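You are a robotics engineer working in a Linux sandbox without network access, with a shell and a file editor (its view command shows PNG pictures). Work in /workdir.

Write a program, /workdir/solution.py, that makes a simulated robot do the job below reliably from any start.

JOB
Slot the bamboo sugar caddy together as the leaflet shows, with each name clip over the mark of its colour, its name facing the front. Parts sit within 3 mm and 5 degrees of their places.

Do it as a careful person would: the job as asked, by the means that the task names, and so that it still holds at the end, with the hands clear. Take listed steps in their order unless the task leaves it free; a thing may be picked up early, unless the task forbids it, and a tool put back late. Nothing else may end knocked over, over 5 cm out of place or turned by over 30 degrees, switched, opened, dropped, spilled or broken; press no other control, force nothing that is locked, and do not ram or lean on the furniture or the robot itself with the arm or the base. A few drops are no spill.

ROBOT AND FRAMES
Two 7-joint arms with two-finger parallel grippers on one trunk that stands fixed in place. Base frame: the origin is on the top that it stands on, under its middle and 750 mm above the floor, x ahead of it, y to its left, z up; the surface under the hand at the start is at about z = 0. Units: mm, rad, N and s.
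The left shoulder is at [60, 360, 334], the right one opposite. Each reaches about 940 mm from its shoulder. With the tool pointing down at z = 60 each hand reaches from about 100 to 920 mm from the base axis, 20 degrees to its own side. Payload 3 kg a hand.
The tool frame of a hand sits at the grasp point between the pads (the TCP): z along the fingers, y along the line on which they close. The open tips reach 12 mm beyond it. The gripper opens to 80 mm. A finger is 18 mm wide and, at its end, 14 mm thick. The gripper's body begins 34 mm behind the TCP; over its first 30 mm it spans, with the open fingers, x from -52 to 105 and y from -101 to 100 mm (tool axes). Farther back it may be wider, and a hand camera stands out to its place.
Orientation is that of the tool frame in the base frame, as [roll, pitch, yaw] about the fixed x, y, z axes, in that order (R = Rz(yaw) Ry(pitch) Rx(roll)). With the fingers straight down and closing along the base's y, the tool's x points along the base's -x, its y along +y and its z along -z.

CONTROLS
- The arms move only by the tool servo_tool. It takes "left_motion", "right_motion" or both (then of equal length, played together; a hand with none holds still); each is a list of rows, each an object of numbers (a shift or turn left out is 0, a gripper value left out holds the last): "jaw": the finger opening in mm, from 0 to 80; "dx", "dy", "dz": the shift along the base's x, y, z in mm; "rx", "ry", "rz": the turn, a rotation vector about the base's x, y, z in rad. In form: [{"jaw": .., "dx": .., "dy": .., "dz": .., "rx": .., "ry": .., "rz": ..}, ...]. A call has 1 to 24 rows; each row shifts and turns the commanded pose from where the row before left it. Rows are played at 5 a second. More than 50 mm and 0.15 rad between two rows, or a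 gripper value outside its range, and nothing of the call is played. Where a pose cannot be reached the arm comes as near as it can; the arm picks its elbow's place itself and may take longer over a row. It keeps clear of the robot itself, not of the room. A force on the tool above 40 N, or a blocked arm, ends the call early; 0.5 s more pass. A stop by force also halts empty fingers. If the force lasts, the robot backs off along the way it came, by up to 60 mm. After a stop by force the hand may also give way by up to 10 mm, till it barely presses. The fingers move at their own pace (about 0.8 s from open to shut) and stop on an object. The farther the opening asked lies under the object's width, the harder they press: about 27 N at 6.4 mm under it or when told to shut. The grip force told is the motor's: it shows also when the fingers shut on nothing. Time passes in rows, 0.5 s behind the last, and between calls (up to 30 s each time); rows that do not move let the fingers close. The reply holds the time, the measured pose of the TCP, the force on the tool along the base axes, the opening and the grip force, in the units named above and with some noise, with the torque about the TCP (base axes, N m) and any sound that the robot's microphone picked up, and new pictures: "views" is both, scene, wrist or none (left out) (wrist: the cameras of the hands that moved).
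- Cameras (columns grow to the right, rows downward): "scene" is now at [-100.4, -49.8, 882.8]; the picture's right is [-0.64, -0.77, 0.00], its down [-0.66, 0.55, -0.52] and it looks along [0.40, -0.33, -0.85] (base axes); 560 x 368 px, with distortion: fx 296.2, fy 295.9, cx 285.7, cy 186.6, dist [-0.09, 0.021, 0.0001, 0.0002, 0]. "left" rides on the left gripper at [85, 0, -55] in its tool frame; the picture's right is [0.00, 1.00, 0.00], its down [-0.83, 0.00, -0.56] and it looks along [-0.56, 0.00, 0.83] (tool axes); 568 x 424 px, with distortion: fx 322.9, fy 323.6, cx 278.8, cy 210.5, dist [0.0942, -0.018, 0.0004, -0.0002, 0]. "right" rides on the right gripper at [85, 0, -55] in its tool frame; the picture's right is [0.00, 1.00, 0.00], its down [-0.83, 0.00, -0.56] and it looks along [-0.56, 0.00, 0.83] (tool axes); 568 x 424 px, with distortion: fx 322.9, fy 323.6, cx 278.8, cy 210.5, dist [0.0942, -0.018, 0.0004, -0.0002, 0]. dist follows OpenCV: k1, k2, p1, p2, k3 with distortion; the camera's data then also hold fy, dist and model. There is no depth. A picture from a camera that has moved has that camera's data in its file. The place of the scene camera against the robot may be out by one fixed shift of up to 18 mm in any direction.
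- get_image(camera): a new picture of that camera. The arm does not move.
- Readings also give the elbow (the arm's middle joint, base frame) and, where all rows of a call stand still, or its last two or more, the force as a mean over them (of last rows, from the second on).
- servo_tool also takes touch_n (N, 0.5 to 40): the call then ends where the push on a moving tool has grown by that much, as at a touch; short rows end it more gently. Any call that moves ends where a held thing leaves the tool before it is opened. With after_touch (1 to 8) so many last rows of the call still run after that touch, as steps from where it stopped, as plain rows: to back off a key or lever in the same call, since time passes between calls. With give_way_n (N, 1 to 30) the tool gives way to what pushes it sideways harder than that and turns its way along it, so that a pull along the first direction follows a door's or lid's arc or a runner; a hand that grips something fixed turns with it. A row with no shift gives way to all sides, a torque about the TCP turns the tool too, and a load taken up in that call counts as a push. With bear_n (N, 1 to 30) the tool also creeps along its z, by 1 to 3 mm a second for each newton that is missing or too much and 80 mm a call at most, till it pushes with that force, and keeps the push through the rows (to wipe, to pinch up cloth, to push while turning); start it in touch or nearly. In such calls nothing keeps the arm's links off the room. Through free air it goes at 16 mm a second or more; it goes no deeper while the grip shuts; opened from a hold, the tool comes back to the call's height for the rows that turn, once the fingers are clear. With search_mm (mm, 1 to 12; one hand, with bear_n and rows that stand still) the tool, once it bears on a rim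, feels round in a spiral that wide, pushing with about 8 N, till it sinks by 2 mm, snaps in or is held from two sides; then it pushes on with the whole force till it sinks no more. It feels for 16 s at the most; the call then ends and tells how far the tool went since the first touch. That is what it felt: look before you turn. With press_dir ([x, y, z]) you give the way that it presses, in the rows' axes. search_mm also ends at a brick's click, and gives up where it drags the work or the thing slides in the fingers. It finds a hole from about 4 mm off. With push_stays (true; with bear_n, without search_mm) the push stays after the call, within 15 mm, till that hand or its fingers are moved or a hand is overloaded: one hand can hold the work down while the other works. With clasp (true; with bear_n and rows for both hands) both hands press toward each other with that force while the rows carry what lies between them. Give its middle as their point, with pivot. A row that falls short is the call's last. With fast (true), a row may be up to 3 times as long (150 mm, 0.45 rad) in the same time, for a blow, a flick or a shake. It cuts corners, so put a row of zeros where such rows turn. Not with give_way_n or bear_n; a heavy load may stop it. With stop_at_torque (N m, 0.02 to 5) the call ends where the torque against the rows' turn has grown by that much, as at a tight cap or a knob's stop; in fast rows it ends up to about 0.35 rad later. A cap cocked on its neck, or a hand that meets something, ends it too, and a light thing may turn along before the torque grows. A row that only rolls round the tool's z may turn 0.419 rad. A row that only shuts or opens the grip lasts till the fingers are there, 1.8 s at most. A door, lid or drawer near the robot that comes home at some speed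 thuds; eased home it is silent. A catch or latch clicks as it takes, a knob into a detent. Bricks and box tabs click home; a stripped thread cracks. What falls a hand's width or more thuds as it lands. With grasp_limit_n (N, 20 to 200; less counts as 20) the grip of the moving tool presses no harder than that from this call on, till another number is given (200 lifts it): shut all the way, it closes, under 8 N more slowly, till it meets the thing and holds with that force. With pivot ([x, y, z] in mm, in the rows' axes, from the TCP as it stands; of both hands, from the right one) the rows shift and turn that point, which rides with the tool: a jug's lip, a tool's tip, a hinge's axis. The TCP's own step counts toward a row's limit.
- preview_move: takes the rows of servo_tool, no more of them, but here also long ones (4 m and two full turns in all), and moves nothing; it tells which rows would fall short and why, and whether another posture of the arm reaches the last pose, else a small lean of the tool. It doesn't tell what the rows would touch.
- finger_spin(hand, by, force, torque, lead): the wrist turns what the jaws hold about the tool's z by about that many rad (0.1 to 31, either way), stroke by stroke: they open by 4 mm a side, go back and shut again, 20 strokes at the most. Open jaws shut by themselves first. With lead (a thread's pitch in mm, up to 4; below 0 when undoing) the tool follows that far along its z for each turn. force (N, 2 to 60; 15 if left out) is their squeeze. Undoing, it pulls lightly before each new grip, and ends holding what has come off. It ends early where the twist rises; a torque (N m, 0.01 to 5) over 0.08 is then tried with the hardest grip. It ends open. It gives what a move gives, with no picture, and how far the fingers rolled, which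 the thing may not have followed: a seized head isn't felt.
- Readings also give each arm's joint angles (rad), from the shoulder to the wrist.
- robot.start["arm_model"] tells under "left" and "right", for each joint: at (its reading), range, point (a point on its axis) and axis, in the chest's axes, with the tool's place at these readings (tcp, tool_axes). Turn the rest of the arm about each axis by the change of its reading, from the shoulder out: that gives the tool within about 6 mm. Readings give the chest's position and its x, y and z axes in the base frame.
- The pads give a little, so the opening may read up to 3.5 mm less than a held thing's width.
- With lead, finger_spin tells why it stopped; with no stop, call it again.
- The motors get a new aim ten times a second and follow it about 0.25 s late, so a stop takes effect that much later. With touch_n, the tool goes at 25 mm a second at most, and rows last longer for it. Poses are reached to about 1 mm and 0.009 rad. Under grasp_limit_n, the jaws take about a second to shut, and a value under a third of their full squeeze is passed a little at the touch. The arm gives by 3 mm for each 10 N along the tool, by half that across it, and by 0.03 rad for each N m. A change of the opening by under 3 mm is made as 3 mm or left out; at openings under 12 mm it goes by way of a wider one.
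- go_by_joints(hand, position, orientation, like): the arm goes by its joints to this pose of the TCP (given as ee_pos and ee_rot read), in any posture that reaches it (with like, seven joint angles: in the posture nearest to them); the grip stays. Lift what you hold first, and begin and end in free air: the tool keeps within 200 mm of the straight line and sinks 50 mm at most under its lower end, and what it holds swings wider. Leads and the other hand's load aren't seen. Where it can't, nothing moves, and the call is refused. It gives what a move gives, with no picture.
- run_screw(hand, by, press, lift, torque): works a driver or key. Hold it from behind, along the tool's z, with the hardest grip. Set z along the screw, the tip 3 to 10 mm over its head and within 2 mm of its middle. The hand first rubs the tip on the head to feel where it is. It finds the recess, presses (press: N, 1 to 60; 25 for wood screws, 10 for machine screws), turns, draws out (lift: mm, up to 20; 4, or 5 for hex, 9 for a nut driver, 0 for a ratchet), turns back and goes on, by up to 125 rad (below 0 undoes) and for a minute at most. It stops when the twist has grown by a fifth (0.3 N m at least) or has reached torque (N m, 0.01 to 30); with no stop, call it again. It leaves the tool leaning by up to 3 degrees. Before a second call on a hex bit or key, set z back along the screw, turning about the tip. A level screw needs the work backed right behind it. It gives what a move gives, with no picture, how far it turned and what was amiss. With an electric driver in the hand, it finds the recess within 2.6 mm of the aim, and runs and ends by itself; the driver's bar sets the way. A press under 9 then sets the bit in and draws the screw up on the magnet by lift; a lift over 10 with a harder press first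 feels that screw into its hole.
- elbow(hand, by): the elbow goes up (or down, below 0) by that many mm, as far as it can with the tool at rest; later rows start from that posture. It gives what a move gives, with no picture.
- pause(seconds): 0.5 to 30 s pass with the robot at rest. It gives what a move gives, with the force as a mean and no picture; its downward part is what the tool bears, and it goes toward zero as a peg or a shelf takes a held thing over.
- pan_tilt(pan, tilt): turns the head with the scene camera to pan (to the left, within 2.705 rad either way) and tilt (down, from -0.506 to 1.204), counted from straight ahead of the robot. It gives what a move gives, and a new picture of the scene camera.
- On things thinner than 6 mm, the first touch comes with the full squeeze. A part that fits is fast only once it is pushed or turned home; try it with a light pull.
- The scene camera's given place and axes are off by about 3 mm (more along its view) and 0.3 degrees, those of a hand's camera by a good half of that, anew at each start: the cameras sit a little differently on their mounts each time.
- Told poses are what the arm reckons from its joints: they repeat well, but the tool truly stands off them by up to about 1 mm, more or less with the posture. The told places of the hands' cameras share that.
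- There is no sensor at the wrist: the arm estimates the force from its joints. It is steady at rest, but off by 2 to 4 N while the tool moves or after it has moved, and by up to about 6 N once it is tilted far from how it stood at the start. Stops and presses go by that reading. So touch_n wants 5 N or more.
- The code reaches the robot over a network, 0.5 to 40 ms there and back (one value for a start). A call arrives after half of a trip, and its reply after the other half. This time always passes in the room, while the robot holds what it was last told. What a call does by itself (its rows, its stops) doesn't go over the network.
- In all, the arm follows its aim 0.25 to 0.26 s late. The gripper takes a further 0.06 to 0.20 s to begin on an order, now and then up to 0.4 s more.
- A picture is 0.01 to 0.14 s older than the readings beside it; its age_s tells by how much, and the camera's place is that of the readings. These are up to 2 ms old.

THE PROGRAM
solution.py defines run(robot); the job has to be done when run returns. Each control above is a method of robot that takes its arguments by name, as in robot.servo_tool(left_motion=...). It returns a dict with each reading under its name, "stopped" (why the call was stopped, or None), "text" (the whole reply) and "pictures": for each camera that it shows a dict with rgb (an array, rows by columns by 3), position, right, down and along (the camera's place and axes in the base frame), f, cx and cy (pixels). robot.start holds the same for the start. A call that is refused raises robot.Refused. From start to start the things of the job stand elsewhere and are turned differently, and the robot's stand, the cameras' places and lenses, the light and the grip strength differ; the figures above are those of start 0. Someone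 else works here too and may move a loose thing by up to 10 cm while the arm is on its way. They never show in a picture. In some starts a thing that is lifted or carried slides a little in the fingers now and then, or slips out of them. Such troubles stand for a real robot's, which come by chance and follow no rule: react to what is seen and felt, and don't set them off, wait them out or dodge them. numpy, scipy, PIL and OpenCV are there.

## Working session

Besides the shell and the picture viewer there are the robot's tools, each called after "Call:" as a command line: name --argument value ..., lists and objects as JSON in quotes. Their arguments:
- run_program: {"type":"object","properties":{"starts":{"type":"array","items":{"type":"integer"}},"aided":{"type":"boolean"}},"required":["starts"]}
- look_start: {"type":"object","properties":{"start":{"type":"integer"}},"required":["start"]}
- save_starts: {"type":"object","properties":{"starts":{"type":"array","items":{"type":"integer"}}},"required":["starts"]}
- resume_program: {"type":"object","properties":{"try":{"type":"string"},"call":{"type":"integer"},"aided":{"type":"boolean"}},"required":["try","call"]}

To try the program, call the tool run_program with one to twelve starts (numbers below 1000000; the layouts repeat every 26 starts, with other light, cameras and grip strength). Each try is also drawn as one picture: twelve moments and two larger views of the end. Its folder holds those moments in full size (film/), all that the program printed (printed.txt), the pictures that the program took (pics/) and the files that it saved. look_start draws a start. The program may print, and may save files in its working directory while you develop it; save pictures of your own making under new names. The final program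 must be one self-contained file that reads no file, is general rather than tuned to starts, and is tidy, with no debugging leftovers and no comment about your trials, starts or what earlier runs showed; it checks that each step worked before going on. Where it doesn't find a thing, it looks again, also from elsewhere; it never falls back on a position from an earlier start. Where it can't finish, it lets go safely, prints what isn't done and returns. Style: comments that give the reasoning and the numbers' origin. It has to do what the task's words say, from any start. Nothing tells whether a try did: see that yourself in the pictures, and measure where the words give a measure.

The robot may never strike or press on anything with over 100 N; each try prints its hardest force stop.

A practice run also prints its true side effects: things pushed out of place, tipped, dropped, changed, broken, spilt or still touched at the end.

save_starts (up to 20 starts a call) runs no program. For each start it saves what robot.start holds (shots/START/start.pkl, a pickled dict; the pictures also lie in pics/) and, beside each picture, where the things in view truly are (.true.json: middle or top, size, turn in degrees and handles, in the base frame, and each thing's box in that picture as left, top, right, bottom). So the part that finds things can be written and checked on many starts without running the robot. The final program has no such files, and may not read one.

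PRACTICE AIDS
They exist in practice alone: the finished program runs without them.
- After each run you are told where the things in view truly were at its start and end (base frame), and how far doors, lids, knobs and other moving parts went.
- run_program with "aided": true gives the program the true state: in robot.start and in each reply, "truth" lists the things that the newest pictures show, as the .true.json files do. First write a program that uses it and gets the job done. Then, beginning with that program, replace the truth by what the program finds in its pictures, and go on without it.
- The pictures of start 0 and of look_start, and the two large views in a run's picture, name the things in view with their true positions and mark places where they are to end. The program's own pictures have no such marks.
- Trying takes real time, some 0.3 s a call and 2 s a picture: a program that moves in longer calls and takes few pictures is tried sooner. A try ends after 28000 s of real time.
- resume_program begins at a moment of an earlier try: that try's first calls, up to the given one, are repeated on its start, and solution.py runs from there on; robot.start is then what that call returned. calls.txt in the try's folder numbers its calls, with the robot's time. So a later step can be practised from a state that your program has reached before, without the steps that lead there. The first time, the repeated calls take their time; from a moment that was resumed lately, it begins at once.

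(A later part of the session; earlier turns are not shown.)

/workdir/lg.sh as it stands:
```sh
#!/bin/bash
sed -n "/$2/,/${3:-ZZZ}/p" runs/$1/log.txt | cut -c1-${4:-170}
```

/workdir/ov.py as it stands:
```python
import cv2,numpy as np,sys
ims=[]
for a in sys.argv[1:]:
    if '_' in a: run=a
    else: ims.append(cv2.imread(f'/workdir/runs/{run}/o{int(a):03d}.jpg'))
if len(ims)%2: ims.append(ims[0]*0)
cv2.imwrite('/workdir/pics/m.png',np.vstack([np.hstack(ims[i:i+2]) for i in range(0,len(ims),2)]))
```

Call:
run_program --starts '[26,27,28,30,31,32,33,34,35,36,39,41]' --aided true

```text
start 26: the program ran to its end; ended at 567 s after 372 calls; force stops 0; side effects: none; picture: runs/013_start26/film.png
truly, at the start (base frame, mm): caddy base middle [276.0, -513.0, 84.0], turned 88.0 degrees; stepped fin middle [278.0, -784.0, 71.0], turned 178.0 degrees; stepped fin middle [280.0, -719.0, 71.0], turned 178.0 degrees; low cross wall middle [430.0, -228.0, 38.0], turned 88.0 degrees; middle cross wall middle [280.0, -223.0, 51.0], turned 88.0 degrees; high cross wall middle [200.0, -221.0, 63.0], turned 88.0 degrees; header sign middle [360.0, -226.0, 40.0], turned 88.0 degrees; name clip middle [442.0, -503.0, 39.0], turned 88.0 degrees; name clip middle [437.0, -643.0, 39.0], turned 88.0 degrees; name clip middle [444.0, -433.0, 39.0], turned 88.0 degrees; name clip middle [440.0, -573.0, 39.0], turned 88.0 degrees; clip rail middle [441.0, -538.0, 28.0], turned 88.0 degrees; long grey board middle [306.0, -514.0, 4.0], turned 88.0 degrees; wall holder middle [315.0, -224.0, 17.0], turned 88.0 degrees
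truly, at the end (base frame, mm): caddy base middle [276.0, -514.0, 84.0], turned 89.0 degrees; stepped fin middle [274.0, -573.0, 69.0], turned 178.0 degrees; stepped fin middle [276.0, -515.0, 69.0], turned 178.0 degrees; stepped fin middle [277.0, -457.0, 69.0], turned 178.0 degrees; low cross wall middle [357.0, -517.0, 49.0], turned 88.0 degrees; middle cross wall middle [276.0, -515.0, 62.0], turned -91.0 degrees; high cross wall middle [194.0, -513.0, 74.0], turned -92.0 degrees; header sign middle [194.0, -512.0, 152.0], turned -91.0 degrees; name clip middle [356.0, -545.0, 65.0], turned 88.0 degrees; name clip middle [358.0, -488.0, 65.0], turned 88.0 degrees; name clip middle [360.0, -430.0, 65.0], turned 89.0 degrees; clip rail middle [438.0, -538.0, 28.0], turned 88.0 degrees; long grey board middle [306.0, -514.0, 4.0], turned 88.0 degrees; wall holder middle [315.0, -224.0, 17.0], turned 88.0 degrees; fin holder middle [278.0, -783.0, 17.0], turned 88.0 degrees; leaflet middle [-2.0, -721.0, 133.0], turned 88.0 degrees
calls 372 t 567.2 cpu 82

start 27: the program ran to its end; ended at 553 s after 370 calls; force stops 0; side effects: none; picture: runs/013_start27/film.png
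truly, at the start (base frame, mm): caddy base middle [325.0, -464.0, 84.0], turned 91.0 degrees; stepped fin middle [343.0, -799.0, 71.0], turned -179.0 degrees; stepped fin middle [341.0, -734.0, 71.0], turned -179.0 degrees; stepped fin middle [340.0, -669.0, 71.0], turned -179.0 degrees; low cross wall middle [463.0, -171.0, 38.0], turned 91.0 degrees; middle cross wall middle [313.0, -174.0, 51.0], turned 91.0 degrees; high cross wall middle [233.0, -176.0, 63.0], turned 91.0 degrees; header sign middle [393.0, -173.0, 40.0], turned 91.0 degrees; name clip middle [489.0, -445.0, 39.0], turned 91.0 degrees; name clip middle [493.0, -585.0, 39.0], turned 91.0 degrees; name clip middle [488.0, -375.0, 39.0], turned 91.0 degrees; name clip middle [491.0, -515.0, 39.0], turned 91.0 degrees; leaflet middle [-7.0, -700.0, 133.0], turned 79.0 degrees; fin holder middle [341.0, -734.0, 17.0], turned 91.0 degrees; wall holder middle [348.0, -174.0, 17.0], turned 91.0 degrees
truly, at the end (base frame, mm): caddy base middle [325.0, -464.0, 84.0], turned 91.0 degrees; stepped fin middle [327.0, -522.0, 69.0], turned -178.0 degrees; stepped fin middle [325.0, -464.0, 69.0], turned -178.0 degrees; stepped fin middle [324.0, -406.0, 69.0], turned -178.0 degrees; low cross wall middle [407.0, -462.0, 49.0], turned 91.0 degrees; middle cross wall middle [325.0, -464.0, 62.0], turned -88.0 degrees; high cross wall middle [243.0, -467.0, 74.0], turned -88.0 degrees; header sign middle [243.0, -467.0, 152.0], turned -89.0 degrees; name clip middle [409.0, -550.0, 65.0], turned 91.0 degrees; name clip middle [407.0, -492.0, 65.0], turned 91.0 degrees; name clip middle [406.0, -434.0, 65.0], turned 92.0 degrees; name clip middle [405.0, -377.0, 65.0], turned 91.0 degrees; clip rail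 middle [492.0, -480.0, 28.0], turned 91.0 degrees; long grey board middle [355.0, -464.0, 4.0], turned 91.0 degrees; wall holder middle [348.0, -174.0, 17.0], turned 91.0 degrees; fin holder middle [342.0, -734.0, 17.0], turned 91.0 degrees
calls 370 t 552.7 cpu 77

start 28: the program ran to its end; ended at 543 s after 368 calls; force stops 0; side effects: none; picture: runs/013_start28/film.png
truly, at the start (base frame, mm): caddy base middle [361.0, -514.0, 84.0], turned 91.0 degrees; stepped fin middle [374.0, -849.0, 71.0], turned -179.0 degrees; stepped fin middle [373.0, -784.0, 71.0], turned -179.0 degrees; stepped fin middle [373.0, -719.0, 71.0], turned -179.0 degrees; low cross wall middle [503.0, -223.0, 38.0], turned 91.0 degrees; middle cross wall middle [353.0, -225.0, 51.0], turned 91.0 degrees; high cross wall middle [273.0, -225.0, 63.0], turned 91.0 degrees; header sign middle [433.0, -224.0, 40.0], turned 91.0 degrees; name clip middle [526.0, -498.0, 39.0], turned 91.0 degrees; name clip middle [527.0, -638.0, 39.0], turned 91.0 degrees; name clip middle [525.0, -428.0, 39.0], turned 91.0 degrees; name clip middle [526.0, -568.0, 39.0], turned 91.0 degrees; long grey board middle [391.0, -514.0, 4.0], turned 91.0 degrees; clip rail middle [526.0, -533.0, 28.0], turned 91.0 degrees; wall holder middle [388.0, -224.0, 17.0], turned 91.0 degrees; fin holder middle [373.0, -784.0, 17.0], turned 91.0 degrees
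truly, at the end (base frame, mm): caddy base middle [361.0, -515.0, 84.0], turned 91.0 degrees; stepped fin middle [362.0, -573.0, 69.0], turned -180.0 degrees; stepped fin middle [361.0, -515.0, 69.0], turned -179.0 degrees; stepped fin middle [361.0, -457.0, 69.0], turned -179.0 degrees; low cross wall middle [443.0, -514.0, 49.0], turned 91.0 degrees; middle cross wall middle [361.0, -514.0, 62.0], turned -90.0 degrees; high cross wall middle [279.0, -515.0, 74.0], turned -90.0 degrees; header sign middle [279.0, -515.0, 152.0], turned -89.0 degrees; name clip middle [444.0, -602.0, 65.0], turned 90.0 degrees; name clip middle [444.0, -542.0, 65.0], turned 91.0 degrees; name clip middle [443.0, -486.0, 65.0], turned 90.0 degrees; name clip middle [443.0, -427.0, 65.0], turned 90.0 degrees; clip rail middle [527.0, -533.0, 28.0], turned 91.0 degrees; long grey board middle [391.0, -514.0, 4.0], turned 91.0 degrees; wall holder middle [388.0, -224.0, 17.0], turned 91.0 degrees; fin holder middle [373.0, -784.0, 17.0], turned 91.0 degrees
calls 368 t 542.7 cpu 76

start 30: the program ran to its end; ended at 406 s after 276 calls; force stops 0; side effects: header is still touched; picture: runs/013_start30/film.png
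truly, at the start (base frame, mm): caddy base middle [380.0, -456.0, 84.0], turned 90.0 degrees; stepped fin middle [388.0, -791.0, 71.0], turned 180.0 degrees; stepped fin middle [388.0, -726.0, 71.0], turned 180.0 degrees; stepped fin middle [389.0, -661.0, 71.0], turned 180.0 degrees; low cross wall middle [527.0, -167.0, 38.0], turned 90.0 degrees; middle cross wall middle [377.0, -166.0, 51.0], turned 90.0 degrees; high cross wall middle [297.0, -165.0, 63.0], turned 90.0 degrees; header sign middle [457.0, -167.0, 40.0], turned 90.0 degrees; name clip middle [545.0, -442.0, 39.0], turned 90.0 degrees; name clip middle [544.0, -582.0, 39.0], turned 90.0 degrees; name clip middle [546.0, -372.0, 39.0], turned 90.0 degrees; name clip middle [545.0, -512.0, 39.0], turned 90.0 degrees; long grey board middle [410.0, -456.0, 4.0], turned 90.0 degrees; clip rail middle [545.0, -477.0, 28.0], turned 90.0 degrees; fin holder middle [388.0, -726.0, 17.0], turned 90.0 degrees; wall holder middle [412.0, -166.0, 17.0], turned 90.0 degrees
truly, at the end (base frame, mm): caddy base middle [381.0, -456.0, 84.0], turned 90.0 degrees; stepped fin middle [381.0, -514.0, 69.0], turned 180.0 degrees; stepped fin middle [381.0, -456.0, 69.0], turned 180.0 degrees; stepped fin middle [381.0, -398.0, 69.0], turned 180.0 degrees; low cross wall middle [463.0, -456.0, 49.0], turned 90.0 degrees; middle cross wall middle [381.0, -456.0, 62.0], turned -90.0 degrees; high cross wall middle [299.0, -456.0, 74.0], turned -90.0 degrees; header sign middle [301.0, -456.0, 179.0], turned -89.0 degrees; name clip middle [545.0, -442.0, 39.0], turned 90.0 degrees; name clip middle [544.0, -582.0, 39.0], turned 90.0 degrees; name clip middle [546.0, -372.0, 39.0], turned 90.0 degrees; name clip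 middle [545.0, -512.0, 39.0], turned 90.0 degrees; long grey board middle [410.0, -456.0, 4.0], turned 90.0 degrees; clip rail middle [545.0, -477.0, 28.0], turned 90.0 degrees; fin holder middle [388.0, -726.0, 17.0], turned 90.0 degrees; leaflet middle [103.0, -717.0, 133.0], turned 96.0 degrees
Not done: it does not go in
calls 276 t 405.9 cpu 69

start 31: the program ran to its end; ended at 552 s after 369 calls; force stops 0; side effects: none; picture: runs/013_start31/film.png
truly, at the start (base frame, mm): caddy base middle [368.0, -471.0, 84.0], turned 87.0 degrees; stepped fin middle [363.0, -806.0, 71.0], turned 177.0 degrees; stepped fin middle [366.0, -741.0, 71.0], turned 177.0 degrees; stepped fin middle [369.0, -676.0, 71.0], turned 177.0 degrees; low cross wall middle [527.0, -188.0, 38.0], turned 87.0 degrees; middle cross wall middle [377.0, -181.0, 51.0], turned 87.0 degrees; high cross wall middle [297.0, -177.0, 63.0], turned 87.0 degrees; header sign middle [457.0, -185.0, 40.0], turned 87.0 degrees; name clip middle [534.0, -464.0, 39.0], turned 87.0 degrees; name clip middle [527.0, -603.0, 39.0], turned 87.0 degrees; name clip middle [537.0, -394.0, 39.0], turned 87.0 degrees; name clip middle [531.0, -534.0, 39.0], turned 87.0 degrees; long grey board middle [398.0, -472.0, 4.0], turned 87.0 degrees; wall holder middle [412.0, -183.0, 17.0], turned 87.0 degrees; clip rail middle [532.0, -499.0, 28.0], turned 87.0 degrees; fin holder middle [366.0, -741.0, 17.0], turned 87.0 degrees
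truly, at the end (base frame, mm): caddy base middle [368.0, -471.0, 84.0], turned 87.0 degrees; stepped fin middle [366.0, -529.0, 69.0], turned 177.0 degrees; stepped fin middle [369.0, -471.0, 69.0], turned 177.0 degrees; stepped fin middle [371.0, -413.0, 69.0], turned 177.0 degrees; low cross wall middle [450.0, -474.0, 49.0], turned 88.0 degrees; middle cross wall middle [368.0, -471.0, 62.0], turned -93.0 degrees; high cross wall middle [287.0, -467.0, 74.0], turned -92.0 degrees; header sign middle [286.0, -468.0, 152.0], turned -93.0 degrees; name clip middle [447.0, -561.0, 65.0], turned 87.0 degrees; name clip middle [449.0, -504.0, 65.0], turned 88.0 degrees; name clip middle [452.0, -446.0, 65.0], turned 87.0 degrees; name clip middle [454.0, -389.0, 65.0], turned 88.0 degrees; clip rail middle [531.0, -499.0, 28.0], turned 88.0 degrees; long grey board middle [398.0, -472.0, 4.0], turned 87.0 degrees; wall holder middle [411.0, -183.0, 17.0], turned 87.0 degrees; fin holder middle [366.0, -741.0, 17.0], turned 87.0 degrees
calls 369 t 551.8 cpu 75

start 32: the program ran to its end; ended at 555 s after 370 calls; force stops 0; side effects: none; picture: runs/013_start32/film.png
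truly, at the start (base frame, mm): caddy base middle [338.0, -480.0, 84.0], turned 90.0 degrees; stepped fin middle [349.0, -815.0, 71.0], turned -180.0 degrees; stepped fin middle [349.0, -750.0, 71.0], turned -180.0 degrees; stepped fin middle [349.0, -685.0, 71.0], turned -180.0 degrees; low cross wall middle [481.0, -190.0, 38.0], turned 90.0 degrees; middle cross wall middle [331.0, -190.0, 51.0], turned 90.0 degrees; high cross wall middle [251.0, -191.0, 63.0], turned 90.0 degrees; header sign middle [411.0, -190.0, 40.0], turned 90.0 degrees; name clip middle [503.0, -464.0, 39.0], turned 90.0 degrees; name clip middle [503.0, -604.0, 39.0], turned 90.0 degrees; name clip middle [502.0, -394.0, 39.0], turned 90.0 degrees; name clip middle [503.0, -534.0, 39.0], turned 90.0 degrees; clip rail middle [503.0, -499.0, 28.0], turned 90.0 degrees; long grey board middle [368.0, -480.0, 4.0], turned 90.0 degrees; wall holder middle [366.0, -190.0, 17.0], turned 90.0 degrees; fin holder middle [349.0, -750.0, 17.0], turned 90.0 degrees
truly, at the end (base frame, mm): caddy base middle [337.0, -481.0, 84.0], turned 91.0 degrees; stepped fin middle [338.0, -539.0, 69.0], turned -179.0 degrees; stepped fin middle [338.0, -481.0, 69.0], turned -179.0 degrees; stepped fin middle [337.0, -423.0, 69.0], turned -179.0 degrees; low cross wall middle [420.0, -479.0, 49.0], turned 91.0 degrees; middle cross wall middle [338.0, -481.0, 62.0], turned -89.0 degrees; high cross wall middle [256.0, -482.0, 74.0], turned -89.0 degrees; header sign middle [256.0, -482.0, 152.0], turned -89.0 degrees; name clip middle [421.0, -566.0, 65.0], turned 90.0 degrees; name clip middle [420.0, -509.0, 65.0], turned 91.0 degrees; name clip middle [420.0, -451.0, 65.0], turned 91.0 degrees; name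 clip middle [418.0, -395.0, 65.0], turned 91.0 degrees; clip rail middle [504.0, -499.0, 28.0], turned 90.0 degrees; long grey board middle [368.0, -480.0, 4.0], turned 90.0 degrees; wall holder middle [366.0, -190.0, 17.0], turned 90.0 degrees; fin holder middle [349.0, -750.0, 17.0], turned 90.0 degrees
calls 370 t 554.9 cpu 76

start 33: the program ran to its end; ended at 126 s after 37 calls; force stops 0; side effects: none; picture: runs/013_start33/film.png
truly, at the start (base frame, mm): caddy base middle [338.0, -501.0, 84.0], turned 92.0 degrees; stepped fin middle [361.0, -836.0, 71.0], turned -178.0 degrees; stepped fin middle [358.0, -771.0, 71.0], turned -178.0 degrees; stepped fin middle [356.0, -706.0, 71.0], turned -178.0 degrees; low cross wall middle [473.0, -206.0, 38.0], turned 92.0 degrees; middle cross wall middle [323.0, -212.0, 51.0], turned 92.0 degrees; high cross wall middle [243.0, -215.0, 63.0], turned 92.0 degrees; header sign middle [403.0, -209.0, 40.0], turned 92.0 degrees; name clip middle [503.0, -480.0, 39.0], turned 92.0 degrees; name clip middle [508.0, -620.0, 39.0], turned 92.0 degrees; name clip middle [500.0, -410.0, 39.0], turned 92.0 degrees; name clip middle [505.0, -550.0, 39.0], turned 92.0 degrees; long grey board middle [368.0, -500.0, 4.0], turned 92.0 degrees; clip rail middle [504.0, -515.0, 28.0], turned 92.0 degrees; fin holder middle [358.0, -771.0, 17.0], turned 92.0 degrees; wall holder middle [358.0, -210.0, 17.0], turned 92.0 degrees
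truly, at the end (base frame, mm): caddy base middle [338.0, -501.0, 84.0], turned 92.0 degrees; stepped fin middle [361.0, -836.0, 71.0], turned -178.0 degrees; stepped fin middle [358.0, -771.0, 71.0], turned -178.0 degrees; stepped fin middle [356.0, -706.0, 71.0], turned -178.0 degrees; low cross wall middle [473.0, -206.0, 38.0], turned 92.0 degrees; middle cross wall middle [323.0, -212.0, 51.0], turned 92.0 degrees; high cross wall middle [243.0, -215.0, 63.0], turned 92.0 degrees; header sign middle [403.0, -209.0, 40.0], turned 92.0 degrees; name clip middle [503.0, -480.0, 39.0], turned 92.0 degrees; name clip middle [508.0, -620.0, 39.0], turned 92.0 degrees; name clip middle [500.0, -410.0, 39.0], turned 92.0 degrees; name clip middle [505.0, -550.0, 39.0], turned 92.0 degrees; clip rail middle [504.0, -515.0, 28.0], turned 92.0 degrees; long grey board middle [368.0, -500.0, 4.0], turned 92.0 degrees; fin holder middle [358.0, -771.0, 17.0], turned 92.0 degrees; wall holder middle [358.0, -210.0, 17.0], turned 92.0 degrees
Not done: the clip rail keeps moving
calls 37 t 125.6 cpu 73

start 34: the program ran to its end; ended at 554 s after 378 calls; force stops 0; side effects: none; picture: runs/013_start34/film.png
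truly, at the start (base frame, mm): caddy base middle [362.0, -487.0, 84.0], turned 89.0 degrees; stepped fin middle [366.0, -823.0, 71.0], turned 179.0 degrees; stepped fin middle [367.0, -758.0, 71.0], turned 179.0 degrees; stepped fin middle [368.0, -693.0, 71.0], turned 179.0 degrees; low cross wall middle [512.0, -200.0, 38.0], turned 89.0 degrees; middle cross wall middle [362.0, -197.0, 51.0], turned 89.0 degrees; high cross wall middle [282.0, -196.0, 63.0], turned 89.0 degrees; header sign middle [442.0, -199.0, 40.0], turned 89.0 degrees; name clip middle [527.0, -475.0, 39.0], turned 89.0 degrees; name clip middle [525.0, -615.0, 39.0], turned 89.0 degrees; name clip middle [528.0, -405.0, 39.0], turned 89.0 degrees; name clip middle [526.0, -545.0, 39.0], turned 89.0 degrees; long grey board middle [392.0, -488.0, 4.0], turned 89.0 degrees; clip rail middle [526.0, -510.0, 28.0], turned 89.0 degrees; fin holder middle [367.0, -758.0, 17.0], turned 89.0 degrees; wall holder middle [397.0, -198.0, 17.0], turned 89.0 degrees
truly, at the end (base frame, mm): caddy base middle [362.0, -488.0, 84.0], turned 89.0 degrees; stepped fin middle [361.0, -546.0, 69.0], turned 179.0 degrees; stepped fin middle [362.0, -488.0, 69.0], turned 179.0 degrees; stepped fin middle [363.0, -430.0, 69.0], turned 179.0 degrees; low cross wall middle [444.0, -489.0, 49.0], turned 89.0 degrees; middle cross wall middle [362.0, -488.0, 62.0], turned -91.0 degrees; high cross wall middle [280.0, -487.0, 74.0], turned -91.0 degrees; header sign middle [280.0, -486.0, 152.0], turned -91.0 degrees; name clip middle [442.0, -576.0, 65.0], turned 89.0 degrees; name clip middle [443.0, -519.0, 65.0], turned 89.0 degrees; name clip middle [444.0, -459.0, 65.0], turned 89.0 degrees; name clip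 middle [446.0, -402.0, 65.0], turned 89.0 degrees; clip rail middle [526.0, -510.0, 28.0], turned 89.0 degrees; long grey board middle [392.0, -488.0, 4.0], turned 89.0 degrees; fin holder middle [367.0, -755.0, 17.0], turned 88.0 degrees; wall holder middle [397.0, -198.0, 17.0], turned 89.0 degrees
calls 378 t 554.1 cpu 76

start 35: the program ran to its end; ended at 586 s after 380 calls; force stops 0; side effects: none; picture: runs/013_start35/film.png
truly, at the start (base frame, mm): caddy base middle [331.0, -476.0, 84.0], turned 90.0 degrees; stepped fin middle [340.0, -746.0, 71.0], turned 180.0 degrees; stepped fin middle [340.0, -681.0, 71.0], turned 180.0 degrees; low cross wall middle [477.0, -187.0, 38.0], turned 90.0 degrees; middle cross wall middle [327.0, -186.0, 51.0], turned 90.0 degrees; high cross wall middle [247.0, -186.0, 63.0], turned 90.0 degrees; header sign middle [407.0, -187.0, 40.0], turned 90.0 degrees; name clip middle [496.0, -462.0, 39.0], turned 90.0 degrees; name clip middle [496.0, -602.0, 39.0], turned 90.0 degrees; name clip middle [496.0, -392.0, 39.0], turned 90.0 degrees; name clip middle [496.0, -532.0, 39.0], turned 90.0 degrees; clip rail middle [496.0, -497.0, 28.0], turned 90.0 degrees; long grey board middle [361.0, -476.0, 4.0], turned 90.0 degrees; fin holder middle [340.0, -746.0, 17.0], turned 90.0 degrees; wall holder middle [362.0, -186.0, 17.0], turned 90.0 degrees
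truly, at the end (base frame, mm): caddy base middle [330.0, -477.0, 84.0], turned 91.0 degrees; stepped fin middle [331.0, -535.0, 69.0], turned -180.0 degrees; stepped fin middle [330.0, -477.0, 69.0], turned -180.0 degrees; stepped fin middle [330.0, -419.0, 69.0], turned -180.0 degrees; low cross wall middle [412.0, -477.0, 49.0], turned 90.0 degrees; middle cross wall middle [330.0, -478.0, 62.0], turned -90.0 degrees; high cross wall middle [248.0, -477.0, 74.0], turned -90.0 degrees; header sign middle [248.0, -478.0, 152.0], turned -89.0 degrees; name clip middle [413.0, -563.0, 65.0], turned 90.0 degrees; name clip middle [412.0, -506.0, 65.0], turned 90.0 degrees; name clip middle [412.0, -449.0, 65.0], turned 90.0 degrees; name clip middle [412.0, -391.0, 65.0], turned 90.0 degrees; clip rail middle [494.0, -497.0, 28.0], turned 90.0 degrees; long grey board middle [361.0, -476.0, 4.0], turned 90.0 degrees; wall holder middle [361.0, -186.0, 17.0], turned 90.0 degrees; fin holder middle [340.0, -746.0, 17.0], turned 90.0 degrees
calls 380 t 585.6 cpu 102

start 36: the program ran to its end; ended at 432 s after 288 calls; force stops 0; side effects: header is still touched; picture: runs/013_start36/film.png
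truly, at the start (base frame, mm): caddy base middle [312.0, -463.0, 84.0], turned 90.0 degrees; stepped fin middle [323.0, -798.0, 71.0], turned -180.0 degrees; stepped fin middle [323.0, -733.0, 71.0], turned -180.0 degrees; stepped fin middle [323.0, -668.0, 71.0], turned -180.0 degrees; low cross wall middle [457.0, -173.0, 38.0], turned 90.0 degrees; middle cross wall middle [307.0, -173.0, 51.0], turned 90.0 degrees; high cross wall middle [227.0, -174.0, 63.0], turned 90.0 degrees; header sign middle [387.0, -173.0, 40.0], turned 90.0 degrees; name clip middle [477.0, -448.0, 39.0], turned 90.0 degrees; name clip middle [478.0, -588.0, 39.0], turned 90.0 degrees; name clip middle [477.0, -378.0, 39.0], turned 90.0 degrees; name clip middle [478.0, -518.0, 39.0], turned 90.0 degrees; long grey board middle [342.0, -463.0, 4.0], turned 90.0 degrees; clip rail middle [477.0, -483.0, 28.0], turned 90.0 degrees; fin holder middle [323.0, -733.0, 17.0], turned 90.0 degrees; wall holder middle [342.0, -173.0, 17.0], turned 90.0 degrees
truly, at the end (base frame, mm): caddy base middle [327.0, -490.0, 84.0], turned 91.0 degrees; stepped fin middle [328.0, -548.0, 69.0], turned -179.0 degrees; stepped fin middle [327.0, -490.0, 69.0], turned -179.0 degrees; stepped fin middle [326.0, -432.0, 69.0], turned -179.0 degrees; low cross wall middle [409.0, -489.0, 49.0], turned 91.0 degrees; middle cross wall middle [327.0, -489.0, 62.0], turned -89.0 degrees; high cross wall middle [246.0, -491.0, 74.0], turned -89.0 degrees; header sign middle [245.0, -491.0, 180.0], turned -89.0 degrees; name clip middle [477.0, -448.0, 39.0], turned 90.0 degrees; name clip middle [478.0, -588.0, 39.0], turned 90.0 degrees; name clip middle [477.0, -378.0, 39.0], turned 90.0 degrees; name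 clip middle [478.0, -518.0, 39.0], turned 90.0 degrees; long grey board middle [342.0, -463.0, 4.0], turned 90.0 degrees; fin holder middle [323.0, -733.0, 17.0], turned 90.0 degrees; clip rail middle [478.0, -483.0, 28.0], turned 90.0 degrees; leaflet middle [41.0, -780.0, 133.0], turned 88.0 degrees
Not done: it does not go in
calls 288 t 431.4 cpu 73

start 39: the program ran to its end; ended at 568 s after 371 calls; force stops 0; side effects: none; picture: runs/013_start39/film.png
truly, at the start (base frame, mm): caddy base middle [298.0, -503.0, 84.0], turned 91.0 degrees; stepped fin middle [310.0, -708.0, 71.0], turned -179.0 degrees; low cross wall middle [439.0, -211.0, 38.0], turned 91.0 degrees; middle cross wall middle [289.0, -213.0, 51.0], turned 91.0 degrees; high cross wall middle [209.0, -214.0, 63.0], turned 91.0 degrees; header sign middle [369.0, -212.0, 40.0], turned 91.0 degrees; name clip middle [462.0, -486.0, 39.0], turned 91.0 degrees; name clip middle [464.0, -626.0, 39.0], turned 91.0 degrees; name clip middle [462.0, -416.0, 39.0], turned 91.0 degrees; name clip middle [463.0, -556.0, 39.0], turned 91.0 degrees; clip rail middle [463.0, -521.0, 28.0], turned 91.0 degrees; long grey board middle [328.0, -502.0, 4.0], turned 91.0 degrees; wall holder middle [324.0, -212.0, 17.0], turned 91.0 degrees; fin holder middle [311.0, -773.0, 17.0], turned 91.0 degrees
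truly, at the end (base frame, mm): caddy base middle [298.0, -503.0, 84.0], turned 91.0 degrees; stepped fin middle [298.0, -561.0, 69.0], turned -179.0 degrees; stepped fin middle [298.0, -503.0, 69.0], turned -179.0 degrees; stepped fin middle [297.0, -445.0, 69.0], turned -179.0 degrees; low cross wall middle [380.0, -502.0, 49.0], turned 91.0 degrees; middle cross wall middle [297.0, -503.0, 62.0], turned -89.0 degrees; high cross wall middle [215.0, -505.0, 74.0], turned -89.0 degrees; header sign middle [216.0, -504.0, 152.0], turned -89.0 degrees; name clip middle [380.0, -531.0, 65.0], turned 91.0 degrees; name clip middle [379.0, -474.0, 65.0], turned 91.0 degrees; name clip middle [379.0, -415.0, 65.0], turned 91.0 degrees; clip rail middle [461.0, -521.0, 28.0], turned 90.0 degrees; long grey board middle [328.0, -502.0, 4.0], turned 91.0 degrees; wall holder middle [324.0, -213.0, 17.0], turned 91.0 degrees; fin holder middle [311.0, -773.0, 17.0], turned 91.0 degrees
calls 371 t 568.4 cpu 80

start 41: the program ran to its end; ended at 576 s after 371 calls; force stops 0; side effects: none; picture: runs/013_start41/film.png
truly, at the start (base frame, mm): caddy base middle [310.0, -412.0, 84.0], turned 90.0 degrees; stepped fin middle [322.0, -747.0, 71.0], turned -180.0 degrees; stepped fin middle [322.0, -682.0, 71.0], turned -180.0 degrees; stepped fin middle [321.0, -617.0, 71.0], turned -180.0 degrees; low cross wall middle [453.0, -121.0, 38.0], turned 90.0 degrees; middle cross wall middle [303.0, -122.0, 51.0], turned 90.0 degrees; high cross wall middle [223.0, -123.0, 63.0], turned 90.0 degrees; header sign middle [383.0, -122.0, 40.0], turned 90.0 degrees; name clip middle [475.0, -396.0, 39.0], turned 90.0 degrees; name clip middle [476.0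, -536.0, 39.0], turned 90.0 degrees; name clip middle [475.0, -326.0, 39.0], turned 90.0 degrees; name clip middle [476.0, -466.0, 39.0], turned 90.0 degrees; clip rail middle [475.0, -431.0, 28.0], turned 90.0 degrees; long grey board middle [340.0, -412.0, 4.0], turned 90.0 degrees; fin holder middle [322.0, -682.0, 17.0], turned 90.0 degrees
truly, at the end (base frame, mm): caddy base middle [310.0, -413.0, 84.0], turned 90.0 degrees; stepped fin middle [311.0, -470.0, 69.0], turned -180.0 degrees; stepped fin middle [310.0, -412.0, 69.0], turned -180.0 degrees; stepped fin middle [310.0, -354.0, 69.0], turned -180.0 degrees; low cross wall middle [392.0, -412.0, 49.0], turned -90.0 degrees; middle cross wall middle [310.0, -413.0, 62.0], turned -90.0 degrees; high cross wall middle [228.0, -413.0, 74.0], turned -90.0 degrees; header sign middle [228.0, -413.0, 152.0], turned -90.0 degrees; name clip middle [393.0, -500.0, 65.0], turned 90.0 degrees; name clip middle [392.0, -441.0, 65.0], turned 91.0 degrees; name clip middle [392.0, -383.0, 65.0], turned 91.0 degrees; name clip middle [392.0, -325.0, 65.0], turned 90.0 degrees; clip rail middle [474.0, -431.0, 28.0], turned 90.0 degrees; long grey board middle [340.0, -412.0, 4.0], turned 90.0 degrees; fin holder middle [322.0, -682.0, 17.0], turned 90.0 degrees; wall holder middle [338.0, -122.0, 17.0], turned 90.0 degrees
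calls 371 t 576.4 cpu 87
```

```bash
cd /workdir && ls runs | tail -13 && ./lg.sh 013_start30 "== plan header" ZZZ 140 | grep -vE "fit camera|caddy base" | head -60
```

```text
012_start3
013_start26
013_start27
013_start28
013_start30
013_start31
013_start32
013_start33
013_start34
013_start35
013_start36
013_start39
013_start41
== plan header sign cost 6.1 fuss 3.7 short 0 [30. 0. 44.] lean 24 w 5.0 0.9s
  swing right [458. -137.1 227.7] [1.61, 0.02, -0.98, 2.32, -0.36, 1.09, -0.73] dq 0.33 w 14.8
 view 66 right call 213 t 334.4
   snap wall holder [0. 1. 0. 0. 0. 0.]
   fit wall holder [-0.2 -0.1 0.2 0. 0. 0.1] 0.83of342 agr 0.81 [412.7 -165.9 8. ] -0.4 T [-0.7 -0.1 0. ] tilt 0/0.0
  move [457.9 -136.3 102. ] err [0. -0.7 0.3] [-0.1 0.1 0.1] F [-2.5 -0.1 -0.2] [-0.01, -0.17, 0.05] w 14.8
 view 67 right call 215 t 336.4
   fit wall holder [-0.1 0.2 0.1 0. 0. -0.1] 0.86of129 agr 0.50 [412.5 -165.7 8.2] -0.5 T [-0.5 -0.3 -0.2] tilt 0/0.0
   fit header sign [0. 0. 0.2 0. 0. 0. ] 0.80of76 T [-0.9 0.5 -0.3] tilt 0/0.0
  move [457.8 -136.1 57.3] 7 err [0.2 -0.7 0.1] [-0.1 0.1 0.1] F [-2.1 -0.7 1. ] [0.29, -0.27, 0.07] w 14.8
  grip 0 4.6 F [-2.2 -0.7 1. ]
 view 68 right call 218 t 340.8
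   fit header sign [0. -0.4 0. 0. 0. -0.1] 0.77of48 T [-0.9 0.9 -0.3] tilt 0/0.0
  move [457.8 -136.1 85.3] err [-0.1 -0.4 -0.5] [-0.2 0.1 0. ] F [-2.8 -0.1 1.2] [0.15, -0.15, -0.01] w 3.7
  move [457.8 -136.1 325.5] err [0. -0.7 0.5] [-0.1 0.1 0.1] F [-2. -2.4 -0.5] [0.2, -0.24, 0.0] w 3.7
  swing right [475. -307.7 444.6] [-0.21, -0.29, 0.19, 2.05, 0.27, 1.65, -0.29] dq 0.01 w 3.7
  swing right [298.4 -485.3 227.6] [-1.72, -1.03, 1.01, 2.81, 0.95, 1.63, 0.15] dq 0.02 w 3.7
  swing left [611.2 -234.2 329.5] [0.39, 0.66, 0.49, 1.43, 0.61, 0.59, -2.86] dq 0.03 w 80.0
 view 69 right call 226 t 356.4
 view 70 left call 227 t 356.4
   snap camera [0. 0. 0. 0. 0.1 0. ]
   snap header sign [0. 0. 4. 0. -0.8 0. ]
   fit header sign [0. -0.4 0. 0. 0. -0.1] 0.41of44 T [-1. -0.2 -25.5] tilt 1/0.9
   fit header sign [-0.1 0. -0.1 0. 0. 0. ] 0.39of44 0.28of195 T [-0.9 -0.2 -25.4] tilt 1/1.0
  move [299.6 -486. 209. ] err [0.1 0. 0.3] [0.1 -0.2 0.1] F [-1.3 -1.7 -2.5] [0.2, -0.3, 0.17] w 3.7
 view 71 right call 229 t 358.7
 view 72 left call 230 t 358.7
   snap header sign [0. 0. -1. 0. 0. -0.]
   fit header sign [0. 0.1 0. 0. 0. 0. ] 0.39of46 T [-1.2 -0.3 -24.3] tilt 1/0.2
   fit header sign [-0.4 0. 0.6 0. -0.3 0. ] 0.42of44 0.30of192 T [-0.8 -0.3 -24.9] tilt 1/0.4
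  move [299.6 -486.4 206.2] err [0.4 0.6 0.7] [0.1 0.4 0.2] F [-1.7 2.8 0.7] [0.39, -0.1, 0.09] w 3.7
  move [299.6 -486.4 198.2] 15 err [-0.3 0.2 0. ] [0. 0.2 0.2] F [-2.3 -1.3 -2.7] [0.07, -0.21, 0.03] w 3.7
  move [299.6 -486.4 198.2] 15 err [-0.3 0.2 0. ] [0. 0.2 0.2] F [-2.3 -1.3 -2.7] [0.05, -0.22, 0.04] w 3.7
  move [299.6 -486.4 193.2] 15 err [-0.2 0. 0.5] [0. 0.2 0.2] F [-4.4 0. -3.9] [0.12, -0.47, -0.13] w 3.7
  move [299.6 -486.4 191.2] 15 err [-0.5 -0.1 0.3] [0. 0.4 0.1] F [-4.9 -0.1 -4.1] [0.21, -0.5, -0.1] w 3.7
 view 73 left call 236 t 366.4
   snap header sign [0. 0. -1. 0. -0.4 0. ]
   fit header sign [0.2 -0.1 0.2 0. -0.7 0.1] 0.42of188 T [-0.9 0.4 -24.7] tilt 2/0.7
   STOP touch call 237
  move [299.6 -486.4 163.2] 15 err [-0.7 -0.4 26.6] [0. 0.2 0.2] F [-3.1 -0.2 -2.9] [0.0, -0.37, -0.16] w 3.7
   STOP touch call 238
  move [299.6 -486.4 163.2] 15 err [-0.7 -0.4 26.1] [0.1 0. 0.2] F [-3.5 -0.7 -2.2] [0.07, -0.38, -0.11] w 3.9
  ENTER False
  move [298.9 -486.8 219.2] err [0.8 0. 0.1] [0. 0.1 -0.3] F [-2.9 -2. -3.1] [0.24, -0.5, 0.0] w 3.9
 view 74 right call 240 t 370.9
 view 75 left call 241 t 370.9
   snap header sign [0. 0. 2. 0. 0. 0.]
   fit header sign [0. 0. 0. 0. 0. 0.1] 0.42of44 T [-1.3 -0.2 -26.2] tilt 1/-0.1
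   fit header sign [-0.2 0. -0.2 0. 0. 0.1] 0.41of44 0.34of193 T [-1. -0.2 -26. ] tilt 1/-0.1
  move [299.6 -486.7 207.4] err [0.6 0.8 0.6] [0.2 0. -0.2] F [-1.6 -0.4 -4.8] [0.23, -0.36, 0.22] w 3.9
 view 76 right call 243 t 373.3
 view 77 left call 244 t 373.3
   snap header sign [1. 0. -1. 0. -0.4 0. ]
   fit header sign [0. 0.2 0. 0. 0. 0. ] 0.42of44 T [-1.2 0.1 -25.7] tilt 2/0.5
   fit header sign [-0.3 0. 0.2 0. -0.3 0. ] 0.41of44 0.30of191 T [-0.8 0.1 -25.9] tilt 2/0.8
  move [299.4 -486.7 204.8] err [0.8 0.9 1. ] [0.1 -0.1 -0.2] F [-3.2 1.9 -0.8] [0.11, -0.41, 0.23] w 3.9
  move [299.4 -486.7 196.8] 15 err [0.4 0.4 -0.2] [0.1 -0.1 0.1] F [-3.8 -1.9 -2.7] [0.22, -0.04, 0.22] w 3.9
  move [299.4 -486.7 196.8] 15 err [0.4 0.4 -0.2] [0.1 0. 0.1] F [-3.8 -1.9 -3. ] [0.23, -0.05, 0.21] w 3.9
  move [299.4 -486.7 191.8] 15 err [0.1 0.3 0.7] [0.1 0. 0.1] F [-3.4 -1.2 -3.1] [0.29, 0.04, 0.21] w 3.9
  move [299.4 -486.7 189.8] 15 err [0.1 -0.1 0.5] [0. 0.1 0.1] F [-5.1 -2.6 -2.1] [0.48, -0.03, 0.08] w 3.9
```

```bash
cd /workdir && head -40 runs/013_start33/log.txt | cut -c1-150; grep -c TROUBLE runs/013_*/log.txt; grep -E "TROUBLE|SOUND|left the tool|blocked|limit|ENTER False" runs/013_*/log.txt | cut -c1-150
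```

```text
  swing right [387.5 -189.5 337.4] [0.2, -0.21, 0.16, 2.26, 0.22, 1.63, 0.3] dq 0.0 w 80.0
 view 1 right call 4 t 5.8
  swing right [386.8 -460. 338.3] [-0.15, -0.27, -0.07, 2.31, -0.13, 1.65, -0.18] dq 0.02 w 80.0
 view 2 right call 7 t 8.4
  swing right [388. -728.9 337.8] [-0.51, 0.1, -0.2, 1.92, -0.34, 1.57, -0.63] dq 0.01 w 80.0
 view 3 right call 10 t 11.7
   search caddy base [336. -504.6 11.2] 2.1 [774, 424, 269, 192, 93] 7.8s
   search wall holder [355.2 -213.7 11.2] 2.1 [743, 743, 394, 339, 339] 7.9s
   search fin holder [355.7 -774.5 11.3] 2.1 [485, 233, 126, 106, 93] 5.4s
   search clip rail [502.1 -518.6 10.5] -87.9 [347, 346, 80, 78, 77] 3.2s
  swing right [585.2 -515.5 206.2] [-0.25, 0.21, -0.03, 2.13, -0.03, 0.9, -3.44] dq 0.05 w 80.0
 view 4 right call 13 t 42.4
   snap clip rail [-8. 9. 0. 0. 0. 0.]
   fit clip rail [0.4 -1.2 -1. 0. 0. 0. ] 0.72of548 agr 0.61 [509.6 -510.7 9.5] -88.0 T [4.1 -5.7 -1.5] tilt 0/-0.0
  TROUBLE the clip rail keeps moving
  swing right [387.1 -190.1 338.2] [0.39, -0.21, -0.02, 2.26, 0.19, 1.63, 0.33] dq 0.05 w 80.0
 view 5 right call 16 t 49.7
  swing right [387.2 -459.8 338.4] [-0.15, -0.27, -0.07, 2.31, -0.13, 1.65, -0.18] dq 0.0 w 80.0
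 view 6 right call 19 t 52.8
  swing right [387.5 -730.7 338.3] [-0.51, 0.1, -0.2, 1.92, -0.34, 1.57, -0.63] dq 0.14 w 80.0
 view 7 right call 22 t 55.4
   search caddy base [336.1 -504.4 11. ] 2.1 [747, 476, 400, 166, 100] 7.3s
   search wall holder [355. -213.6 11. ] 2.1 [723, 723, 377, 340, 250] 8.2s
   search fin holder [355.8 -774.5 11. ] 2.2 [473, 234, 136, 123, 77] 4.4s
   search clip rail [502.2 -518.4 10.4] -87.9 [328, 327, 208, 92, 74] 2.7s
  swing right [585.7 -515.7 205.9] [-0.25, 0.21, -0.03, 2.13, -0.03, 0.9, -3.44] dq 0.02 w 80.0
 view 8 right call 25 t 83.8
   snap clip rail [-8. 8. 0. 0. 0. -0.]
   fit clip rail [0.5 -0.6 -1. 0. 0. 0. ] 0.70of548 agr 0.61 [509.3 -510.7 9.4] -87.9 T [4.1 -5.5 -1.4] tilt 0/-0.0
  TROUBLE the clip rail keeps moving
  swing right [387.7 -190. 337.4] [0.39, -0.21, -0.02, 2.26, 0.19, 1.63, 0.33] dq 0.05 w 80.0
 view 9 right call 28 t 91.1
  swing right [387.1 -460.1 338.2] [-0.15, -0.27, -0.07, 2.31, -0.13, 1.65, -0.18] dq 0.0 w 80.0
 view 10 right call 31 t 94.1
  swing right [387.7 -729.2 338. ] [-0.51, 0.1, -0.2, 1.92, -0.34, 1.57, -0.63] dq 0.14 w 80.0
 view 11 right call 34 t 97.5
   search caddy base [336.1 -504.7 11.2] 2.1 [773, 410, 286, 200, 105] 6.3s
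   search wall holder [355.2 -213.8 11.2] 2.1 [755, 755, 397, 350, 224] 7.1s
   search fin holder [355.9 -774.8 11.1] 2.2 [486, 240, 125, 115, 109] 5.3s
   search clip rail [502.2 -518.6 10.5] 92.1 [341, 340, 94, 77, 76] 3.0s
runs/013_start26/log.txt:0
runs/013_start27/log.txt:0
runs/013_start28/log.txt:0
runs/013_start30/log.txt:1
runs/013_start31/log.txt:0
runs/013_start32/log.txt:0
runs/013_start33/log.txt:3
runs/013_start34/log.txt:0
runs/013_start35/log.txt:1
runs/013_start36/log.txt:2
runs/013_start39/log.txt:0
runs/013_start41/log.txt:0
runs/013_start30/log.txt:  ENTER False
runs/013_start30/log.txt:  ENTER False
runs/013_start30/log.txt:  ENTER False
runs/013_start30/log.txt:  ENTER False
runs/013_start30/log.txt:  TROUBLE it does not go in
runs/013_start33/log.txt:  TROUBLE the clip rail keeps moving
runs/013_start33/log.txt:  TROUBLE the clip rail keeps moving
runs/013_start33/log.txt:  TROUBLE the clip rail keeps moving
runs/013_start34/log.txt:  ENTER False
runs/013_start35/log.txt:  TROUBLE the clip rail keeps moving
runs/013_start36/log.txt:  TROUBLE the caddy base keeps moving
runs/013_start36/log.txt:  ENTER False
runs/013_start36/log.txt:  ENTER False
runs/013_start36/log.txt:  ENTER False
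runs/013_start36/log.txt:  ENTER False
runs/013_start36/log.txt:  TROUBLE it does not go in
```

```bash
cd /workdir && ./lg.sh 013_start36 "== plan header" ZZZ 140 | grep -vE "fit camera|caddy base" | head -26; for s in 26 27 28 30 31 32 34 35 36 39 41; do echo "start $s: $(grep -A12 'grip 0' runs/013_start$s/log.txt | grep -E 'grip 0|  move|swing right' | awk '/grip 0/{printf " | %s:",$3;next}{printf " %s",$NF}')"; done; python3 ov.py 013_start30 68 70 013_start36 $(./lg.sh 013_start36 "== plan header" | grep " view" | sed -n '3p;5p' | awk '{print $2}')
```

```text
== plan header sign cost 6.3 fuss 3.7 short 0 [30. 0. 44.] lean 24 w 5.0 1.5s
  swing right [386.6 -143.1 228.3] [0.81, -0.16, -0.09, 2.51, -0.37, 1.1, -0.63] dq 0.03 w 14.8
 view 68 right call 225 t 359.9
   fit wall holder [0.3 0. -0.1 0. 0. 0.1] 0.81of352 agr 0.77 [342.1 -173.5 7.8] 0.2 T [-0.1 0.5 0.2] tilt 0/-0.0
  move [387. -143.3 101.8] err [0.1 -0.1 -0.3] [0. 0. 0.] F [-0.2 -1.8 -0.3] [-0.04, -0.01, 0.19] w 14.8
 view 69 right call 227 t 361.9
   fit wall holder [0. 0.2 -0.4 0. 0. 0. ] 0.85of129 agr 0.50 [342.1 -173.2 7.4] 0.1 T [-0.1 0.2 0.6] tilt 0/-0.0
   fit header sign [0. 0. 0.2 0. 0. 0. ] 0.77of78 T [0.1 0.1 0.3] tilt 0/-0.0
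  move [387. -143.1 56.7] 7 err [-0.1 -0.6 0.1] [0. 0. -0.] F [-0.5 -1.1 -0.9] [0.06, -0.12, 0.28] w 14.8
  grip 0 4.7 F [-1.1 -0.6 0.4]
 view 70 right call 230 t 366.4
   fit header sign [0. 0. 0. 0. 0. 0.1] 0.84of48 T [0.1 0. 0.3] tilt 0/-0.0
  move [387. -143.1 84.7] err [0.2 0. 0.1] [0.1 0. 0. ] F [-0.4 -1.3 -0.1] [0.1, -0.17, -0.02] w 3.6
  move [387. -143.1 326. ] err [0.2 -0.8 0.2] [0. 0. -0.] F [0.2 -0.4 -1.5] [-0.17, -0.02, -0.02] w 3.6
  swing right [442.5 -328.8 424.6] [-0.57, -0.4, 0.49, 2.16, 0.28, 1.68, -0.4] dq 0.02 w 3.6
  swing right [245.5 -521.2 228.4] [-1.93, -1.1, 1.03, 2.83, 0.88, 1.7, -0.09] dq 0.06 w 3.6
  swing left [559.9 -278. 338.5] [0.72, 0.71, 0.19, 1.15, 0.32, 0.96, -2.08] dq 0.01 w 80.1
 view 71 right call 238 t 381.8
 view 72 left call 239 t 381.8
   snap camera [0. 0. 0. 0. -0.1 0. ]
   snap header sign [3. 0. 2. 0. -4.5 0. ]
   fit header sign [0. 0. 0. 0. 0. -0.3] 0.57of47 T [0.6 -0.1 -24.5] tilt 4/4.4
   fit header sign [-0.3 0. 0.4 0. 0.1 0. ] 0.57of46 0.29of189 T [0.9 -0.1 -24.8] tilt 4/4.3
  move [245.6 -520.2 208.3] err [0. -0.2 -0.4] [0. -0.1 0.1] F [-0.3 1. -1.3] [-0.11, -0.05, 0.37] w 3.6
 view 73 right call 241 t 383.9
 view 74 left call 242 t 383.9
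start 26:  | 4.5: 4.5 4.5 4.5 | 4.5: 4.5 4.5 4.5 | 4.5: 4.5 4.5 4.5 | 4.5: 4.5 4.8 4.5 4.5 4.5 | 4.5: 4.5 4.5 4.5 4.5 | 4.8: 4.8 4.8 4.8 | 4.5: 4.5 4.5 4.5 4.5 | 11.2: 11.2 11.2 11.2 | 10.9: 10.9 10.9 10.9 | 10.9: 10.9 10.9 10.9 | 10.9: 10.9 10.9 10.9
start 27:  | 4.7: 4.7 4.7 4.7 | 4.7: 4.7 4.7 4.7 | 4.7: 4.7 4.7 4.7 | 4.7: 4.7 4.7 4.7 4.7 | 4.7: 4.7 4.7 4.7 4.7 | 4.7: 4.7 4.7 4.7 | 4.7: 4.7 4.7 4.7 4.7 | 11.2: 11.2 11.2 11.2 | 11.2: 11.2 11.2 11.2 | 10.9: 10.9 10.9 10.9 | 10.9: 10.9 10.9 10.9
start 28:  | 4.6: 4.6 4.6 4.6 | 4.6: 4.6 4.6 4.6 | 4.6: 4.6 4.6 4.6 | 4.6: 4.6 4.6 4.6 4.6 4.6 | 4.9: 4.9 4.9 4.9 | 4.9: 4.9 4.9 4.9 | 4.6: 4.6 4.6 4.6 4.6 | 11.0: 11.0 11.0 11.0 | 11.0: 11.0 11.0 11.0 | 11.0: 11.0 11.0 11.0 | 11.0: 11.0 11.0 11.0
start 30:  | 4.7: 4.7 4.7 4.7 | 4.7: 4.7 4.7 4.7 | 4.7: 4.7 4.7 4.7 | 4.7: 4.7 4.7 4.7 4.7 | 4.8: 4.7 4.7 4.7 | 4.8: 4.8 4.8 4.8 | 4.6: 3.7 3.7 3.7 3.7
start 31:  | 4.8: 4.8 4.8 4.8 | 4.8: 4.8 4.8 4.8 | 4.8: 4.8 4.8 4.8 | 4.8: 4.8 4.8 4.8 4.8 | 4.8: 4.8 4.8 4.8 | 4.8: 4.8 4.8 4.8 | 4.4: 4.4 4.4 4.4 4.4 | 11.2: 11.2 11.2 11.2 | 11.2: 11.2 11.2 11.2 | 11.2: 11.2 11.2 11.2 | 11.2: 11.2 11.2 11.2
start 32:  | 4.7: 4.7 4.7 4.7 | 4.7: 4.7 4.7 4.7 | 4.7: 4.7 4.7 4.7 | 4.7: 4.7 4.7 4.7 4.7 | 4.7: 4.7 4.7 4.7 | 4.7: 4.7 4.7 4.7 | 4.7: 4.7 4.7 4.7 4.7 | 11.2: 11.2 11.2 11.2 | 11.2: 11.2 11.2 10.9 | 11.2: 11.2 11.2 11.2 | 11.2: 11.2 11.2 10.9
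start 34:  | 4.8: 4.8 4.8 4.8 | 4.8: 4.8 4.8 4.8 | 4.8: 4.8 4.8 4.8 | 4.8: 4.8 4.8 4.8 4.8 4.8 | 4.8: 4.8 4.8 4.8 | 4.8: 4.8 4.8 4.8 | 4.8: 4.8 4.8 4.8 4.8 | 11.2: 11.2 11.2 11.2 | 11.2: 11.2 11.2 11.2 | 11.2: 11.2 11.2 11.2 | 11.2: 11.2 11.2 11.2
start 35:  | 4.8: 4.8 4.8 4.8 | 4.8: 4.8 4.8 4.8 | 4.8: 4.8 4.8 4.8 | 4.8: 4.8 4.8 4.8 4.8 | 4.8: 4.8 4.8 4.8 4.8 | 4.8: 4.8 4.8 4.8 | 4.8: 4.8 4.8 4.8 4.8 | 11.3: 11.3 11.3 11.3 | 11.5: 11.5 11.5 11.5 | 11.3: 11.3 11.3 11.3 | 11.3: 11.3 11.3 11.3
start 36:  | 4.7: 4.7 4.7 4.7 4.7 4.7 | 4.7: 4.7 4.7 4.7 | 4.7: 4.7 4.7 4.7 | 4.7: 4.7 4.7 4.7 4.7 4.7 | 4.7: 4.7 4.7 4.7 | 4.7: 4.7 4.7 4.7 | 4.7: 3.6 3.6 3.6 3.6
start 39:  | 4.9: 4.9 4.9 4.9 | 4.9: 4.9 4.9 4.9 | 4.6: 4.6 4.6 4.9 | 4.6: 4.6 4.6 4.6 4.6 4.6 | 4.6: 4.6 4.6 4.6 4.6 | 4.9: 4.9 4.9 4.9 | 4.6: 4.6 4.6 4.6 4.6 4.6 | 11.3: 11.3 11.3 11.3 | 11.1: 11.1 11.1 11.1 | 11.3: 11.3 11.3 11.3 | 11.1: 11.1 11.1 11.1
start 41:  | 4.8: 4.8 4.8 4.8 | 4.8: 4.8 4.8 4.8 | 4.8: 4.8 4.8 4.8 4.8 | 4.8: 4.8 4.8 4.8 4.8 | 4.5: 4.5 4.5 4.5 4.5 | 4.8: 4.8 4.8 4.8 | 4.5: 4.5 4.5 4.5 4.5 | 11.2: 11.2 11.2 11.2 11.2 | 11.0: 11.0 11.0 11.0 | 11.0: 11.0 11.0 11.0 | 11.2: 11.2 11.2 11.2
```

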